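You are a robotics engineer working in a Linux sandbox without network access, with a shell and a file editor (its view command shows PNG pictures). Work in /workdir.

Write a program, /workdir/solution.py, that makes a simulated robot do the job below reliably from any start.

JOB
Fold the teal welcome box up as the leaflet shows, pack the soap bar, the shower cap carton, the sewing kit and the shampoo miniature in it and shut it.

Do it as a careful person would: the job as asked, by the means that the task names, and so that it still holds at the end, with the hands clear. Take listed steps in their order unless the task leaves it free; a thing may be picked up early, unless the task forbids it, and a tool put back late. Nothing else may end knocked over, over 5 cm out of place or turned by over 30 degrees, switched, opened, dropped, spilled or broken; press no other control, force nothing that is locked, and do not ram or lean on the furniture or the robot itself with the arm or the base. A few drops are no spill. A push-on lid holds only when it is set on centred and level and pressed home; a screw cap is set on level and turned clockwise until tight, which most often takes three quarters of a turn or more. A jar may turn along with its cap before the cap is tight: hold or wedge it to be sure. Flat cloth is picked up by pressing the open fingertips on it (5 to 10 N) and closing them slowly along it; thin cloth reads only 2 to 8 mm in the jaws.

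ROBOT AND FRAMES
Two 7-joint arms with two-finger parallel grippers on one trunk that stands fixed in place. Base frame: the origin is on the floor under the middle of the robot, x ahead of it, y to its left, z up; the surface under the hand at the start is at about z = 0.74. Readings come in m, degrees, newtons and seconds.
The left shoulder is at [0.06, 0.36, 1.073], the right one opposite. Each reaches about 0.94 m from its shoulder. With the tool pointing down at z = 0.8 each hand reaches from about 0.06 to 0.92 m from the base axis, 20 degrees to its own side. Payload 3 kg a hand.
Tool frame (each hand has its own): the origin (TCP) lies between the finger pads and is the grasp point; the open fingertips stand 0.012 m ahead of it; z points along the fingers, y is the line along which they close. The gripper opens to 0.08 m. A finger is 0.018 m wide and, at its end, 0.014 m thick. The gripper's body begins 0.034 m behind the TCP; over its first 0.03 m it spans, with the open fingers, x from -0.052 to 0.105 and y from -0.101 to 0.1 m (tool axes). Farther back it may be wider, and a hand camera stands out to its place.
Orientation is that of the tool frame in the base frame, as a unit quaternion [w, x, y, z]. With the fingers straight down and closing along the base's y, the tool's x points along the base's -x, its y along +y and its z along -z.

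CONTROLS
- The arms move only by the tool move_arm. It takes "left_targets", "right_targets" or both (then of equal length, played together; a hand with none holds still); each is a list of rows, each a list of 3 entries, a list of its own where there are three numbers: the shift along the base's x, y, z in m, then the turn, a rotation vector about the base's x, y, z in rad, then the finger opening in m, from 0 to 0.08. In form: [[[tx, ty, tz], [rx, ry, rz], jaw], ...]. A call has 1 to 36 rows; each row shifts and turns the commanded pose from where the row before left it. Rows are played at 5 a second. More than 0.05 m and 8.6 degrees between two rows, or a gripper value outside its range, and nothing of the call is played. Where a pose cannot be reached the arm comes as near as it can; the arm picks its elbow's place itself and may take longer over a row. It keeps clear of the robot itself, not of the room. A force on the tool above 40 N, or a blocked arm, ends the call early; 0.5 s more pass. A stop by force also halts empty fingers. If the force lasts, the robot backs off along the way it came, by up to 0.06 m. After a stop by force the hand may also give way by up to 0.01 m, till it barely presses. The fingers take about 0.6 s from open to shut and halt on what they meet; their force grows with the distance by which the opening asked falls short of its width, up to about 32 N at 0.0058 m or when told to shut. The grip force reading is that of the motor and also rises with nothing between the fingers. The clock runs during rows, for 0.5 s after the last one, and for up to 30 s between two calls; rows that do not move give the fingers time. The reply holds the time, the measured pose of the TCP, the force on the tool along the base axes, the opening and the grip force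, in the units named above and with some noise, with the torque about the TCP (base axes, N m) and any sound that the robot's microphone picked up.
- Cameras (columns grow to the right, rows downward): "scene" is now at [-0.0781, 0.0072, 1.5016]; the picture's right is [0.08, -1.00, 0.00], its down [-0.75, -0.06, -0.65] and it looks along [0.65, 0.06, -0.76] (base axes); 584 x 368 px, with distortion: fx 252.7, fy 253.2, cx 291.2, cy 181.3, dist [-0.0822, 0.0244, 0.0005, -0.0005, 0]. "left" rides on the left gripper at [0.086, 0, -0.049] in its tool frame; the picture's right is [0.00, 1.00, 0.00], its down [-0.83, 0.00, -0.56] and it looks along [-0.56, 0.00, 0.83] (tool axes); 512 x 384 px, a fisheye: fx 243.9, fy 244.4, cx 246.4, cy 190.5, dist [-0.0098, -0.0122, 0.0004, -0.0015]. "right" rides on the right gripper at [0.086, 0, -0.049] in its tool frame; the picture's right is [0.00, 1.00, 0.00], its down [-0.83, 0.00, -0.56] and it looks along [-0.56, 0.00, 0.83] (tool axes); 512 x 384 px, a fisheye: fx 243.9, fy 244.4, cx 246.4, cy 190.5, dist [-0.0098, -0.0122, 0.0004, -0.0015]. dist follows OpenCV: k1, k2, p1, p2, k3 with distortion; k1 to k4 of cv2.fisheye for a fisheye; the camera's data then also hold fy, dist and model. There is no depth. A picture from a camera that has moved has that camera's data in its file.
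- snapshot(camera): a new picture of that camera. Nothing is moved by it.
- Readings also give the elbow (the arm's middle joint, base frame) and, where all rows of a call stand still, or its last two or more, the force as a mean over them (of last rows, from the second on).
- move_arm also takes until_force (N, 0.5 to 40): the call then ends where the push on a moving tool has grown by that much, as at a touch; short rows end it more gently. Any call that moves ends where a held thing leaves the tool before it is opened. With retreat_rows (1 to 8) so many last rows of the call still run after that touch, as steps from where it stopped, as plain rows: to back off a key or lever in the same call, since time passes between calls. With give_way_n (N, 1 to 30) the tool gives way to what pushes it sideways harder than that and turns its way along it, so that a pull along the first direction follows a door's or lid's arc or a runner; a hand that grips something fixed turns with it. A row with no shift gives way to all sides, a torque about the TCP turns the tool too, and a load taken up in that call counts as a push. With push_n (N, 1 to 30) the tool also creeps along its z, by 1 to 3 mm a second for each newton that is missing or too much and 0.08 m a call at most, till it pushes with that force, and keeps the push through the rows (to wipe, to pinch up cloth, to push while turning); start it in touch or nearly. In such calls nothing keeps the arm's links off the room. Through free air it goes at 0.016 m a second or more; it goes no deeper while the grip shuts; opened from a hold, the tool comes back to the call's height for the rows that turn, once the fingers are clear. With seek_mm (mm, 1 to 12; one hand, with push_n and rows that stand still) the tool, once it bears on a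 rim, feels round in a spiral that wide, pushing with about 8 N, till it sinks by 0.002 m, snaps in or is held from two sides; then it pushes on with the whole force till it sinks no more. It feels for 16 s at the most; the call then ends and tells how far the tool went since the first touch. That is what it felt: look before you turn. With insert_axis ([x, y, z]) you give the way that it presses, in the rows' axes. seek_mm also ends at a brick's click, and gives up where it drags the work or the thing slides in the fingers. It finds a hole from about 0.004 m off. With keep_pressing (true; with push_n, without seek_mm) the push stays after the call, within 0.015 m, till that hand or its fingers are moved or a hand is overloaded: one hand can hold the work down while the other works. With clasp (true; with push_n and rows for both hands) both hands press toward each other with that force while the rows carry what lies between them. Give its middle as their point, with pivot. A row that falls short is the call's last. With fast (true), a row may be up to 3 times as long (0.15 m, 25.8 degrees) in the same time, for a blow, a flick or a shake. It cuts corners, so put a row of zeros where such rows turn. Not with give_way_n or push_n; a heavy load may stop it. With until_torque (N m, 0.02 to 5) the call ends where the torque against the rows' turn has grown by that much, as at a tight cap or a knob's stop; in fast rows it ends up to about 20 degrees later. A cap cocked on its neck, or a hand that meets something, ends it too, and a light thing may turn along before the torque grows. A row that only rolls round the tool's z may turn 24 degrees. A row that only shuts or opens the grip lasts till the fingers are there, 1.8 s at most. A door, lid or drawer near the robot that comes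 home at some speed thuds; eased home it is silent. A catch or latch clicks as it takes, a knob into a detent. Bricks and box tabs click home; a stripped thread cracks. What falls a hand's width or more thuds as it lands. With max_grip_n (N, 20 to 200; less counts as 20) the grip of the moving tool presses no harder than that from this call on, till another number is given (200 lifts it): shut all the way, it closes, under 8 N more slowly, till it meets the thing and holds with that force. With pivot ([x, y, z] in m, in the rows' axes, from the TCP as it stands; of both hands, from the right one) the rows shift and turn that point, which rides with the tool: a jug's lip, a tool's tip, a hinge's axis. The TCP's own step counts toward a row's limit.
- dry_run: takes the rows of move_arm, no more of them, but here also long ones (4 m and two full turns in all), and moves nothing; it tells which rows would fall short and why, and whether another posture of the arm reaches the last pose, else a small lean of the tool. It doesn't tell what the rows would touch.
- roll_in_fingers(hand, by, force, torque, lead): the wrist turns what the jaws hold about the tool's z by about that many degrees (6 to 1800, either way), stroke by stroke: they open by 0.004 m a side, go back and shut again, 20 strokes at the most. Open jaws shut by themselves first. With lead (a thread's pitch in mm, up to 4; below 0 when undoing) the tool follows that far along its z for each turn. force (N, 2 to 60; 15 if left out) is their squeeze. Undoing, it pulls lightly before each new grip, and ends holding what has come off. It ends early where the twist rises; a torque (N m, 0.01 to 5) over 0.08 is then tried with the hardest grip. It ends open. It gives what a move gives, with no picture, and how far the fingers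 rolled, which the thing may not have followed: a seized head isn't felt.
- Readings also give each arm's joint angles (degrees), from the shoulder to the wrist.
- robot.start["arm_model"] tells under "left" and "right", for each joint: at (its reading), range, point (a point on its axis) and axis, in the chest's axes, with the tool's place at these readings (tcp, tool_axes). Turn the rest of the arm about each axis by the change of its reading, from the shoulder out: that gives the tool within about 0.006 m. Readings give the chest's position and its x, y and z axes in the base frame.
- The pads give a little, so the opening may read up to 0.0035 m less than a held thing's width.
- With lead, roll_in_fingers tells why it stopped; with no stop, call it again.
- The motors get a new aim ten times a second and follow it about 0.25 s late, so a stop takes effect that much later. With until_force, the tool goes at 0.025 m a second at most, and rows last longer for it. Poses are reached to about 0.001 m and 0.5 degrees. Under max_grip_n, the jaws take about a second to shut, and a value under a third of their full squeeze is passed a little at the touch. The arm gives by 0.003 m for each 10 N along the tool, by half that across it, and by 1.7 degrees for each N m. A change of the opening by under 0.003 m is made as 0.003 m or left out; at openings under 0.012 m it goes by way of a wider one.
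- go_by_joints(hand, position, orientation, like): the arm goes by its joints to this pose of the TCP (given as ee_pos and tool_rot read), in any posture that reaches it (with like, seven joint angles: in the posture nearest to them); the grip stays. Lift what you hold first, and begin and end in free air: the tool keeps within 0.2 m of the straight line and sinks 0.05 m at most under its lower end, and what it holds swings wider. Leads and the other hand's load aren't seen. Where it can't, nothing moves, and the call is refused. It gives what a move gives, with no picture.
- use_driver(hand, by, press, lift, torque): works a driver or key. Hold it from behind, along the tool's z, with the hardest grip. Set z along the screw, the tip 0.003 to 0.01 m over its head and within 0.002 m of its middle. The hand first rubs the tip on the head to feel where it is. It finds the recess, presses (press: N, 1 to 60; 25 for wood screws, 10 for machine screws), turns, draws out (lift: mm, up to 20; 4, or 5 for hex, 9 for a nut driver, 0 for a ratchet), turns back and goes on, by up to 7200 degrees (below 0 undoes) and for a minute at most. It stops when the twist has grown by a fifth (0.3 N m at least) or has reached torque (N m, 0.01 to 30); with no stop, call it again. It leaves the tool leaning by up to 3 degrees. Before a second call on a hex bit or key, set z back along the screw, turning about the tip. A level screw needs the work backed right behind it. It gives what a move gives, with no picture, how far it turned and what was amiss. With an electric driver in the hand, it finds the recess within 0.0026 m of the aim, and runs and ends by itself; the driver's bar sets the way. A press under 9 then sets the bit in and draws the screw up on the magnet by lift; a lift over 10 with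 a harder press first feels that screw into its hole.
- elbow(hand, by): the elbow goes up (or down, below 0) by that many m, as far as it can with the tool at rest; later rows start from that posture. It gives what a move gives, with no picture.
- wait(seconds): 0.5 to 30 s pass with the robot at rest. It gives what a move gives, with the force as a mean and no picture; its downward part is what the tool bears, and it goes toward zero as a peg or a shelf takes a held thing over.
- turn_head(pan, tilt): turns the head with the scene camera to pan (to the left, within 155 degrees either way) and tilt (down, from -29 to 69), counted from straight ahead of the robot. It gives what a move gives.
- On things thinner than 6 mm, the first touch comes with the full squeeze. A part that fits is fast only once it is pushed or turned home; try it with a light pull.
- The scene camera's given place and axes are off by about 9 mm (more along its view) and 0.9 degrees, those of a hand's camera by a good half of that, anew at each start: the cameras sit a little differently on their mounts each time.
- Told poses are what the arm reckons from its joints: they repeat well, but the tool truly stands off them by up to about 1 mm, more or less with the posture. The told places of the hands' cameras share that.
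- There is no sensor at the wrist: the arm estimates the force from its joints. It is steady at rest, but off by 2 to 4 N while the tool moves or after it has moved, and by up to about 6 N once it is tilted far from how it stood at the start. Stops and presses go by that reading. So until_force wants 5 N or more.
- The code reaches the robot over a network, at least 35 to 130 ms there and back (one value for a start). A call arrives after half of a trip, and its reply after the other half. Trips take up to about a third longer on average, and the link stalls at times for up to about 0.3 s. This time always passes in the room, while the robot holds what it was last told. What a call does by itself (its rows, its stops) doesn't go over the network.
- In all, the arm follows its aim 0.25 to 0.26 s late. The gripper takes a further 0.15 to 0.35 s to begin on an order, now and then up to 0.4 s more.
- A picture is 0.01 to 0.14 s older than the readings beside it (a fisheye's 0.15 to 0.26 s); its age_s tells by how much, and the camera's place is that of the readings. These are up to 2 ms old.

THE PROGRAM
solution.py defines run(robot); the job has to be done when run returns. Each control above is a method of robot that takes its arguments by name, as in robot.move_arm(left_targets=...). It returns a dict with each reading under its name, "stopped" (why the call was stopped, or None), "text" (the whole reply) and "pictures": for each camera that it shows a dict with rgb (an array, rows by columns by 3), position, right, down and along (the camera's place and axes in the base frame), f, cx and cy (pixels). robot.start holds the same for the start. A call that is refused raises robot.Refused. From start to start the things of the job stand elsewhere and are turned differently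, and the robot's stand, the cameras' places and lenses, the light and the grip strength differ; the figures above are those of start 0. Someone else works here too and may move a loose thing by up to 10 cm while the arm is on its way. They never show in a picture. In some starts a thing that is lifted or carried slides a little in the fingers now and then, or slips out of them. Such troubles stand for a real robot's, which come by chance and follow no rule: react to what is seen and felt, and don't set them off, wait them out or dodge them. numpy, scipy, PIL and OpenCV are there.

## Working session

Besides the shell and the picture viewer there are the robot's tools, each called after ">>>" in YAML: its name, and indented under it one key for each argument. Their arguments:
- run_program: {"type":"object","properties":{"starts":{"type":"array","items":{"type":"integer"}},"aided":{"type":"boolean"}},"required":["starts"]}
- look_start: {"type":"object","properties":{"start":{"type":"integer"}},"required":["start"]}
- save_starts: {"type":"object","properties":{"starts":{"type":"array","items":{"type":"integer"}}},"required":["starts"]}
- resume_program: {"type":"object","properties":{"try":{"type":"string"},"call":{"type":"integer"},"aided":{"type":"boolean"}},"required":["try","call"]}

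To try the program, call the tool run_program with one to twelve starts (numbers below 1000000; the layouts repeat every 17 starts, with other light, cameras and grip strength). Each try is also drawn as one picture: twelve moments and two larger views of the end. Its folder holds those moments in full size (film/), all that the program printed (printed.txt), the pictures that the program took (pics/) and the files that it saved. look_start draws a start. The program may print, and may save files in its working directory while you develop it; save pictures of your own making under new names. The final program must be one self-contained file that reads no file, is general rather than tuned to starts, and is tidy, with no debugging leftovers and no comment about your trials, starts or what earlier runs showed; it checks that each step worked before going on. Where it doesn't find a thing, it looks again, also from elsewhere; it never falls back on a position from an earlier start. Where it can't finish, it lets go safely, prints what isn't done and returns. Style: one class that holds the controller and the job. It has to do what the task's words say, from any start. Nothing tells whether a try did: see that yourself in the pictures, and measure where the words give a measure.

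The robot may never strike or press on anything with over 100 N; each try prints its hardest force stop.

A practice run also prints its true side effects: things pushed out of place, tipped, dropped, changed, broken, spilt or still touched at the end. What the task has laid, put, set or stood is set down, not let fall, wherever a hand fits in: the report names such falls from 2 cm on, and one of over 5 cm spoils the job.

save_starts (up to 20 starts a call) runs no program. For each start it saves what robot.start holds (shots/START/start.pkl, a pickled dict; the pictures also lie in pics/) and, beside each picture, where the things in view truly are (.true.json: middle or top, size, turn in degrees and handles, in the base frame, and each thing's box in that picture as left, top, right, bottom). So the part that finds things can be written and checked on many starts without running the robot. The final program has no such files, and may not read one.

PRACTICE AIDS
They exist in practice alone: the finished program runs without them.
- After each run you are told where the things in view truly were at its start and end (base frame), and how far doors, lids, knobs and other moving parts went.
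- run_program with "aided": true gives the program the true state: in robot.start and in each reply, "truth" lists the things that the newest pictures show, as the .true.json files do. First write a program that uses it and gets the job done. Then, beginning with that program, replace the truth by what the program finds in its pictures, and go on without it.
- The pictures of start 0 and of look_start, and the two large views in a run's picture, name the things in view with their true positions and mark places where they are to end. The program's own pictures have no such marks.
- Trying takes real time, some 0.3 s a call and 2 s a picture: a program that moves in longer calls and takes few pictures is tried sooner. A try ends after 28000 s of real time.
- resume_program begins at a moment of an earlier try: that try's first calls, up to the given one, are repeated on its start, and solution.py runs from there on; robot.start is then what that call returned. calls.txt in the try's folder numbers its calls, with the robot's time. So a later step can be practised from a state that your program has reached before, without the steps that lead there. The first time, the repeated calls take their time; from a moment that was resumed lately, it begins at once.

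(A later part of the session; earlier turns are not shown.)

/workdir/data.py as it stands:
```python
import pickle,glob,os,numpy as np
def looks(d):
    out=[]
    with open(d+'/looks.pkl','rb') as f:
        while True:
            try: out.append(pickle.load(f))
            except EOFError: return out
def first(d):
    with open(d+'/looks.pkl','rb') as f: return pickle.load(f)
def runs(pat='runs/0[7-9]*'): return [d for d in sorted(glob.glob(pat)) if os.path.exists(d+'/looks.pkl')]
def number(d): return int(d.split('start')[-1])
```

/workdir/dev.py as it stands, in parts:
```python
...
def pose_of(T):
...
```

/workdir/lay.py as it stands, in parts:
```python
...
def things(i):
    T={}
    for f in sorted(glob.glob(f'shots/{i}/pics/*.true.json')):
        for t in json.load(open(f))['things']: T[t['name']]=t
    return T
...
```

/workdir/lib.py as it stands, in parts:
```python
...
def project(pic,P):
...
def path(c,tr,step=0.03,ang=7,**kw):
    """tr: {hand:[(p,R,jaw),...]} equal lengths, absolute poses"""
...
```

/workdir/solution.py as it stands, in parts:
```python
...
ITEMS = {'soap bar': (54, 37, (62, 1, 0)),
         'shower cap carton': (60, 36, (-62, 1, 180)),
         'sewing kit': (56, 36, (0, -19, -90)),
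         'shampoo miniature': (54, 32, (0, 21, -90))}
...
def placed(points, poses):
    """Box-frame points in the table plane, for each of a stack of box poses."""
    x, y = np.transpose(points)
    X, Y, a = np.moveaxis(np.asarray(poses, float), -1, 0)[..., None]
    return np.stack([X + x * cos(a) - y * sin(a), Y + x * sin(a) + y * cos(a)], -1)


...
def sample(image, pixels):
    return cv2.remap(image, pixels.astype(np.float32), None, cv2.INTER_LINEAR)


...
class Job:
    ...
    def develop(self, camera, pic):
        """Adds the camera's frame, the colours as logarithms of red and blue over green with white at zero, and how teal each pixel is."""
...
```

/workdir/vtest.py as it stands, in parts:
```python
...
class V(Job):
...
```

View /tmp/a.png

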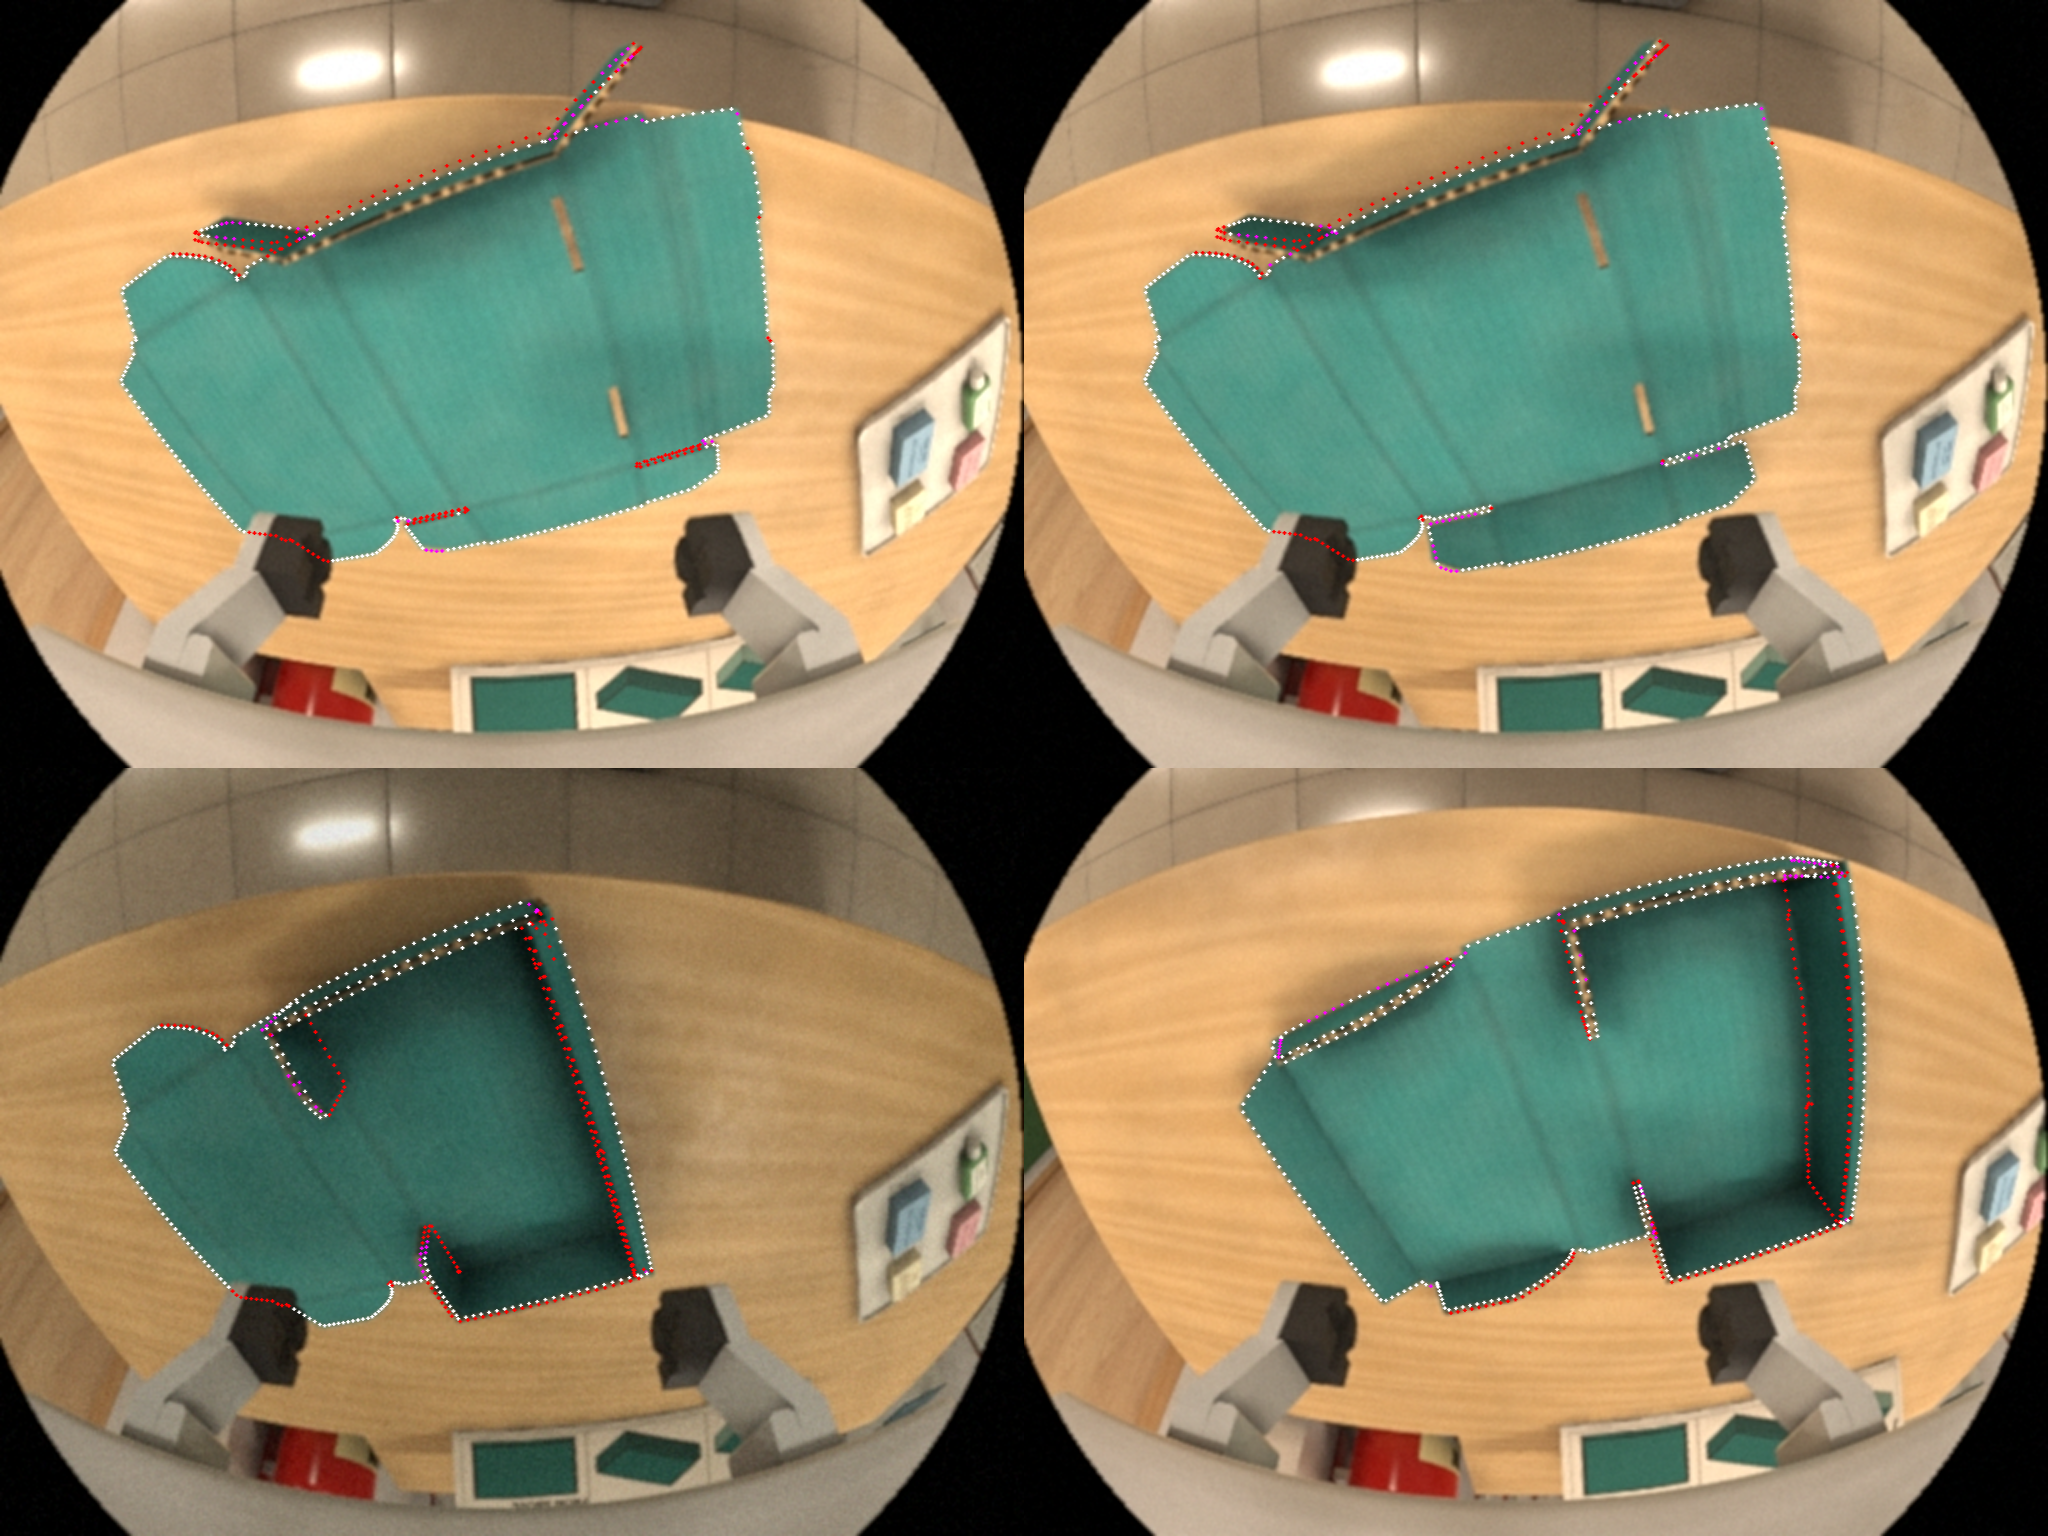

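```bash
cd /workdir; cat > /tmp/col.py <<'E'
import sys; sys.path.insert(0,'/workdir')
from vtest import *
np.set_printoptions(precision=2,suppress=True,linewidth=200)
for d in data.runs('runs/07[79]*'):
    L=data.looks(d); I=[l for l in L if l['kind']=='item']
    if not I: continue
    j=V(R); C=[l for l in L if l['kind']=='cal' and l['h']=='left']
    for l in C: j.develop('left',l['pic'])
    print(d[5:],'white',j.white['left'])
    for l in I:
        if l['name'] not in l['T']: continue
        pic=j.develop('left',l['pic']); t=l['T'][l['name']]; c=np.array(t['centre'])*1000
        if pic['origin'][2]>900 and c[1]>-50 and l is not I[0]: continue
        P=placed([(x,y) for x in np.linspace(-22,22,23) for y in np.linspace(-15,15,16)],[c[0],c[1],t['yaw']])
        uv=project(pic,np.c_[P,np.full(len(P),c[2]+8.5)])[None]; col=sample(cv2.blur(pic['colour'],(3,3)),uv)[0]; G=sample(pic['rgb'],uv)[0][:,1]
        if 'shampoo' in l['name']: k=col[:,0]<-.2; col,G=col[k],G[k]
        wood=pic['colour'][(abs(pic['colour'][...,0]-.18)<.12)&(abs(pic['colour'][...,1]+.33)<.15)]
        tray=pic['colour'][(abs(pic['colour']).max(2)<.1)&(pic['rgb'][...,1]>150)]
        print('  ',l['name'][:7],'z%.0f'%(pic['origin'][2]-740),'in ' if c[1]<-50 else 'out',np.median(col,0),np.median(abs(col-np.median(col,0)),0),np.median(G),'wood',np.median(wood,0),'tray',np.median(tray,0))
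E
python /tmp/col.py
```

```text
077_start9 white (array([ 0.04, -0.06], dtype=float32), np.int64(61557))
   soap ba z250 out [ 0.01 -0.11] [0.02 0.01] 242.0 wood [ 0.18 -0.27] tray [ 0.02 -0.  ]
   soap ba z111 out [ 0.05 -0.11] [0.01 0.  ] 195.5 wood [ 0.18 -0.26] tray [ 0.02 -0.01]
079_start19 white (array([ 0.08, -0.02], dtype=float32), np.int64(56742))
   soap ba z290 out [ 0.05 -0.11] [0.01 0.01] 179.0 wood [ 0.19 -0.27] tray [ 0.02 -0.01]
   soap ba z116 out [ 0.06 -0.11] [0.01 0.01] 167.0 wood [ 0.18 -0.26] tray [ 0.02 -0.  ]
   soap ba z210 in  [ 0.06 -0.12] [0.01 0.01] 168.5 wood [ 0.19 -0.26] tray [0.02 0.02]
   shower  z115 out [-0.18  0.16] [0.01 0.01] 143.0 wood [ 0.18 -0.25] tray [ 0.02 -0.  ]
   shower  z211 in  [-0.19  0.16] [0.01 0.01] 157.0 wood [ 0.19 -0.26] tray [0.02 0.  ]
   sewing  z115 out [0.27 0.06] [0.01 0.01] 132.0 wood [ 0.19 -0.27] tray [ 0.02 -0.  ]
   sewing  z210 in  [0.28 0.06] [0.01 0.01] 144.0 wood [ 0.19 -0.26] tray [0.02 0.  ]
   shampoo z115 out [-0.25 -0.25] [0.02 0.03] 137.5 wood [ 0.18 -0.24] tray [ 0.02 -0.  ]
   shampoo z210 in  [-0.47 -0.11] [0.15 0.13] 96.5 wood [ 0.19 -0.27] tray [0.02 0.  ]
079_start20 white (array([-0.02, -0.04], dtype=float32), np.int64(60263))
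   soap ba z289 out [ 0.07 -0.12] [0.01 0.01] 184.0 wood [ 0.19 -0.27] tray [ 0.03 -0.  ]
   soap ba z115 out [ 0.07 -0.11] [0. 0.] 198.0 wood [ 0.2  -0.26] tray [ 0.03 -0.  ]
   soap ba z209 in  [ 0.06 -0.11] [0.01 0.01] 189.5 wood [ 0.19 -0.26] tray [ 0.04 -0.  ]
   shower  z115 out [-0.18  0.15] [0.01 0.  ] 157.0 wood [ 0.19 -0.26] tray [ 0.02 -0.  ]
   shower  z210 in  [-0.21  0.16] [0.01 0.01] 155.0 wood [ 0.19 -0.26] tray [ 0.04 -0.01]
   sewing  z115 out [0.02 0.  ] [0. 0.] 192.0 wood [ 0.2  -0.27] tray [ 0.03 -0.  ]
   sewing  z115 out [0.28 0.06] [0.02 0.  ] 145.5 wood [ 0.21 -0.28] tray [ 0.03 -0.  ]
   sewing  z210 in  [0.28 0.06] [0.01 0.  ] 146.0 wood [ 0.19 -0.26] tray [ 0.04 -0.01]
   shampoo z115 out [-0.27 -0.27] [0.03 0.02] 127.0 wood [ 0.19 -0.27] tray [ 0.03 -0.01]
   shampoo z210 in  [-0.59  0.  ] [0.05 0.04] 85.0 wood [ 0.19 -0.26] tray [ 0.04 -0.  ]
079_start22 white (array([-0.01, -0.05], dtype=float32), np.int64(60503))
   soap ba z290 out [ 0.06 -0.1 ] [0.01 0.01] 209.0 wood [ 0.19 -0.25] tray [ 0.03 -0.  ]
   soap ba z115 out [ 0.07 -0.12] [0.01 0.01] 184.0 wood [ 0.19 -0.24] tray [ 0.03 -0.01]
   soap ba z210 in  [ 0.06 -0.11] [0.01 0.01] 178.0 wood [ 0.19 -0.25] tray [ 0.03 -0.  ]
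   shower  z116 out [-0.2   0.15] [0.01 0.01] 155.0 wood [ 0.19 -0.24] tray [ 0.03 -0.  ]
   shower  z210 in  [-0.19  0.16] [0.01 0.01] 162.0 wood [ 0.19 -0.25] tray [ 0.03 -0.01]
   sewing  z115 out [0.29 0.05] [0.01 0.01] 149.0 wood [ 0.19 -0.25] tray [ 0.03 -0.01]
   sewing  z210 in  [0.27 0.06] [0.02 0.  ] 155.5 wood [ 0.19 -0.25] tray [ 0.03 -0.01]
   shampoo z115 out [-0.25 -0.25] [0.03 0.02] 147.0 wood [ 0.19 -0.25] tray [ 0.03 -0.01]
   shampoo z210 in  [-0.55  0.02] [0.07 0.02] 101.0 wood [ 0.19 -0.25] tray [ 0.03 -0.01]
   shampoo z113 in  [-0.48  0.02] [0.12 0.03] 92.5 wood [ 0.19 -0.26] tray [ 0.02 -0.  ]
   shampoo z210 in  [-0.56  0.02] [0.06 0.02] 101.0 wood [ 0.19 -0.26] tray [ 0.03 -0.01]
   shampoo z114 in  [-0.42 -0.04] [0.13 0.08] 104.0 wood [ 0.19 -0.26] tray [ 0.02 -0.  ]
   shampoo z211 in  [-0.53  0.02] [0.08 0.02] 101.0 wood [ 0.19 -0.26] tray [ 0.03 -0.01]
   shampoo z114 in  [-0.35 -0.07] [0.12 0.11] 97.0 wood [ 0.19 -0.26] tray [ 0.02 -0.  ]
   shampoo z211 in  [-0.53  0.02] [0.08 0.03] 92.0 wood [ 0.19 -0.26] tray [ 0.03 -0.01]
079_start25 white (array([ 0.04, -0.15], dtype=float32), np.int64(54560))
   soap ba z291 out [ 0.03 -0.09] [0.01 0.01] 198.0 wood [ 0.18 -0.27] tray [0.02 0.  ]
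   soap ba z114 out [ 0.05 -0.1 ] [0.01 0.01] 178.5 wood [ 0.18 -0.26] tray [0.02 0.  ]
   soap ba z210 in  [ 0.06 -0.11] [0.01 0.01] 177.0 wood [ 0.18 -0.26] tray [0.02 0.02]
   shower  z116 out [-0.18  0.16] [0.01 0.01] 160.0 wood [ 0.18 -0.26] tray [0.02 0.01]
   shower  z210 in  [-0.19  0.17] [0.01 0.01] 151.0 wood [ 0.18 -0.26] tray [ 0.02 -0.  ]
   sewing  z115 out [0.27 0.06] [0.02 0.01] 149.0 wood [ 0.18 -0.27] tray [0.02 0.  ]
   sewing  z210 in  [0.27 0.06] [0.01 0.  ] 137.0 wood [ 0.18 -0.26] tray [0.02 0.01]
   shampoo z115 out [-0.27 -0.25] [0.02 0.02] 148.0 wood [ 0.18 -0.26] tray [0.01 0.  ]
   shampoo z210 in  [-0.28 -0.22] [0.06 0.03] 124.0 wood [ 0.18 -0.26] tray [0.02 0.01]
079_start27 white (array([-0.  , -0.06], dtype=float32), np.int64(61974))
   soap ba z290 out [ 0.06 -0.12] [0.01 0.01] 182.5 wood [ 0.18 -0.26] tray [ 0.02 -0.  ]
   soap ba z115 out [ 0.06 -0.1 ] [0. 0.] 207.0 wood [ 0.18 -0.25] tray [ 0.02 -0.  ]
   soap ba z210 in  [ 0.06 -0.12] [0.01 0.01] 163.0 wood [ 0.19 -0.26] tray [ 0.03 -0.01]
   shower  z115 out [-0.18  0.16] [0. 0.] 165.0 wood [ 0.18 -0.25] tray [0.02 0.  ]
   shower  z210 in  [-0.2   0.16] [0.01 0.01] 158.0 wood [ 0.19 -0.26] tray [ 0.02 -0.  ]
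   sewing  z115 out [0.29 0.06] [0.01 0.01] 135.0 wood [ 0.19 -0.27] tray [ 0.02 -0.  ]
   sewing  z210 in  [0.27 0.06] [0.01 0.  ] 141.5 wood [ 0.19 -0.26] tray [ 0.02 -0.  ]
   shampoo z115 out [-0.29 -0.26] [0.02 0.02] 152.0 wood [ 0.17 -0.24] tray [0.02 0.  ]
   shampoo z210 in  [-0.32 -0.24] [0.05 0.04] 101.5 wood [ 0.19 -0.27] tray [ 0.02 -0.  ]
```

```bash
cd /workdir; python - <<'E'
import sys; sys.path.insert(0,'/workdir')
import data,lay,dev,numpy as np
from solution import ITEMS
np.set_printoptions(precision=0,suppress=True,linewidth=200)
for d in data.runs():
    L=data.looks(d); T0=lay.things(data.number(d)%17); last={n:np.array(T0[n]['centre'][:2])*1000 for n in [*ITEMS,'amenity tray'] if n in T0}; out=[]
    b=np.r_[np.array(T0['teal welcome box']['centre'][:2])*1000,T0['teal welcome box']['yaw']]
    for i,l in enumerate(L):
        for n in last:
            if n in l['T']:
                c=np.array(l['T'][n]['centre'][:2])*1000
                if np.linalg.norm(c-last[n])>3 and c[1]>-60: out.append('%d:%s%s'%(i,n[:4],c-last[n]))
                last[n]=c
        p=dev.pose_of(l['T'])
        if p is not None:
            if np.linalg.norm(p[:2]-b[:2])>14 and len(l.get('names',()))!=2: out.append('%d:box%s%s'%(i,p[:2]-b[:2],[dev.AB[n] for n in l.get('names',())]))
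            b=p
    print(d[5:],' '.join(out))
E
```

```text
075_start13 
075_start9 10:box[18.  6.]['RS']
076_start1 9:box[-16.  -8.]['LS']
076_start13 
076_start16 6:box[-18. -14.]['LS'] 7:box[-26. -22.]['LS'] 8:box[-18. -17.]['LS']
076_start3 9:box[-20. -10.]['LS'] 10:box[-23. -14.]['LS']
076_start6 5:box[-13. -11.]['LS']
076_start9 9:box[15.  4.]['RS']
077_start1 
077_start12 
077_start16 5:box[-18. -13.]['LS'] 6:box[-27. -22.]['LS'] 7:box[-18. -18.]['LS'] 8:box[-19. -16.]['LS']
077_start6 22:soap[ 1. -3.] 22:show[ 3. -7.] 22:sewi[-2. -5.] 22:sham[ 0. -9.]
077_start9 
078_start14 
078_start21 
078_start26 
078_start4 
078_start43 
078_start7 
079_start17 6:box[ 22. -13.]['RS']
079_start19 6:box[13. 13.]['RS'] 7:box[20. 18.]['RS'] 8:soap[1. 4.] 8:show[2. 3.] 8:sewi[1. 3.] 29:box[-6. 17.]['FLAP'] 31:amen[2. 3.]
079_start20 5:box[ -2. -18.]['RS'] 34:sewi[-25.  33.]
079_start21 
079_start22 
079_start24 12:box[24.  6.]['RS']
079_start25 5:box[17. -5.]['RS']
079_start27 6:soap[0. 4.] 6:show[1. 4.] 6:sewi[0. 4.] 6:sham[1. 3.] 10:box[-26. -13.]['LS'] 28:box[-4. 17.]['FLAP']
```

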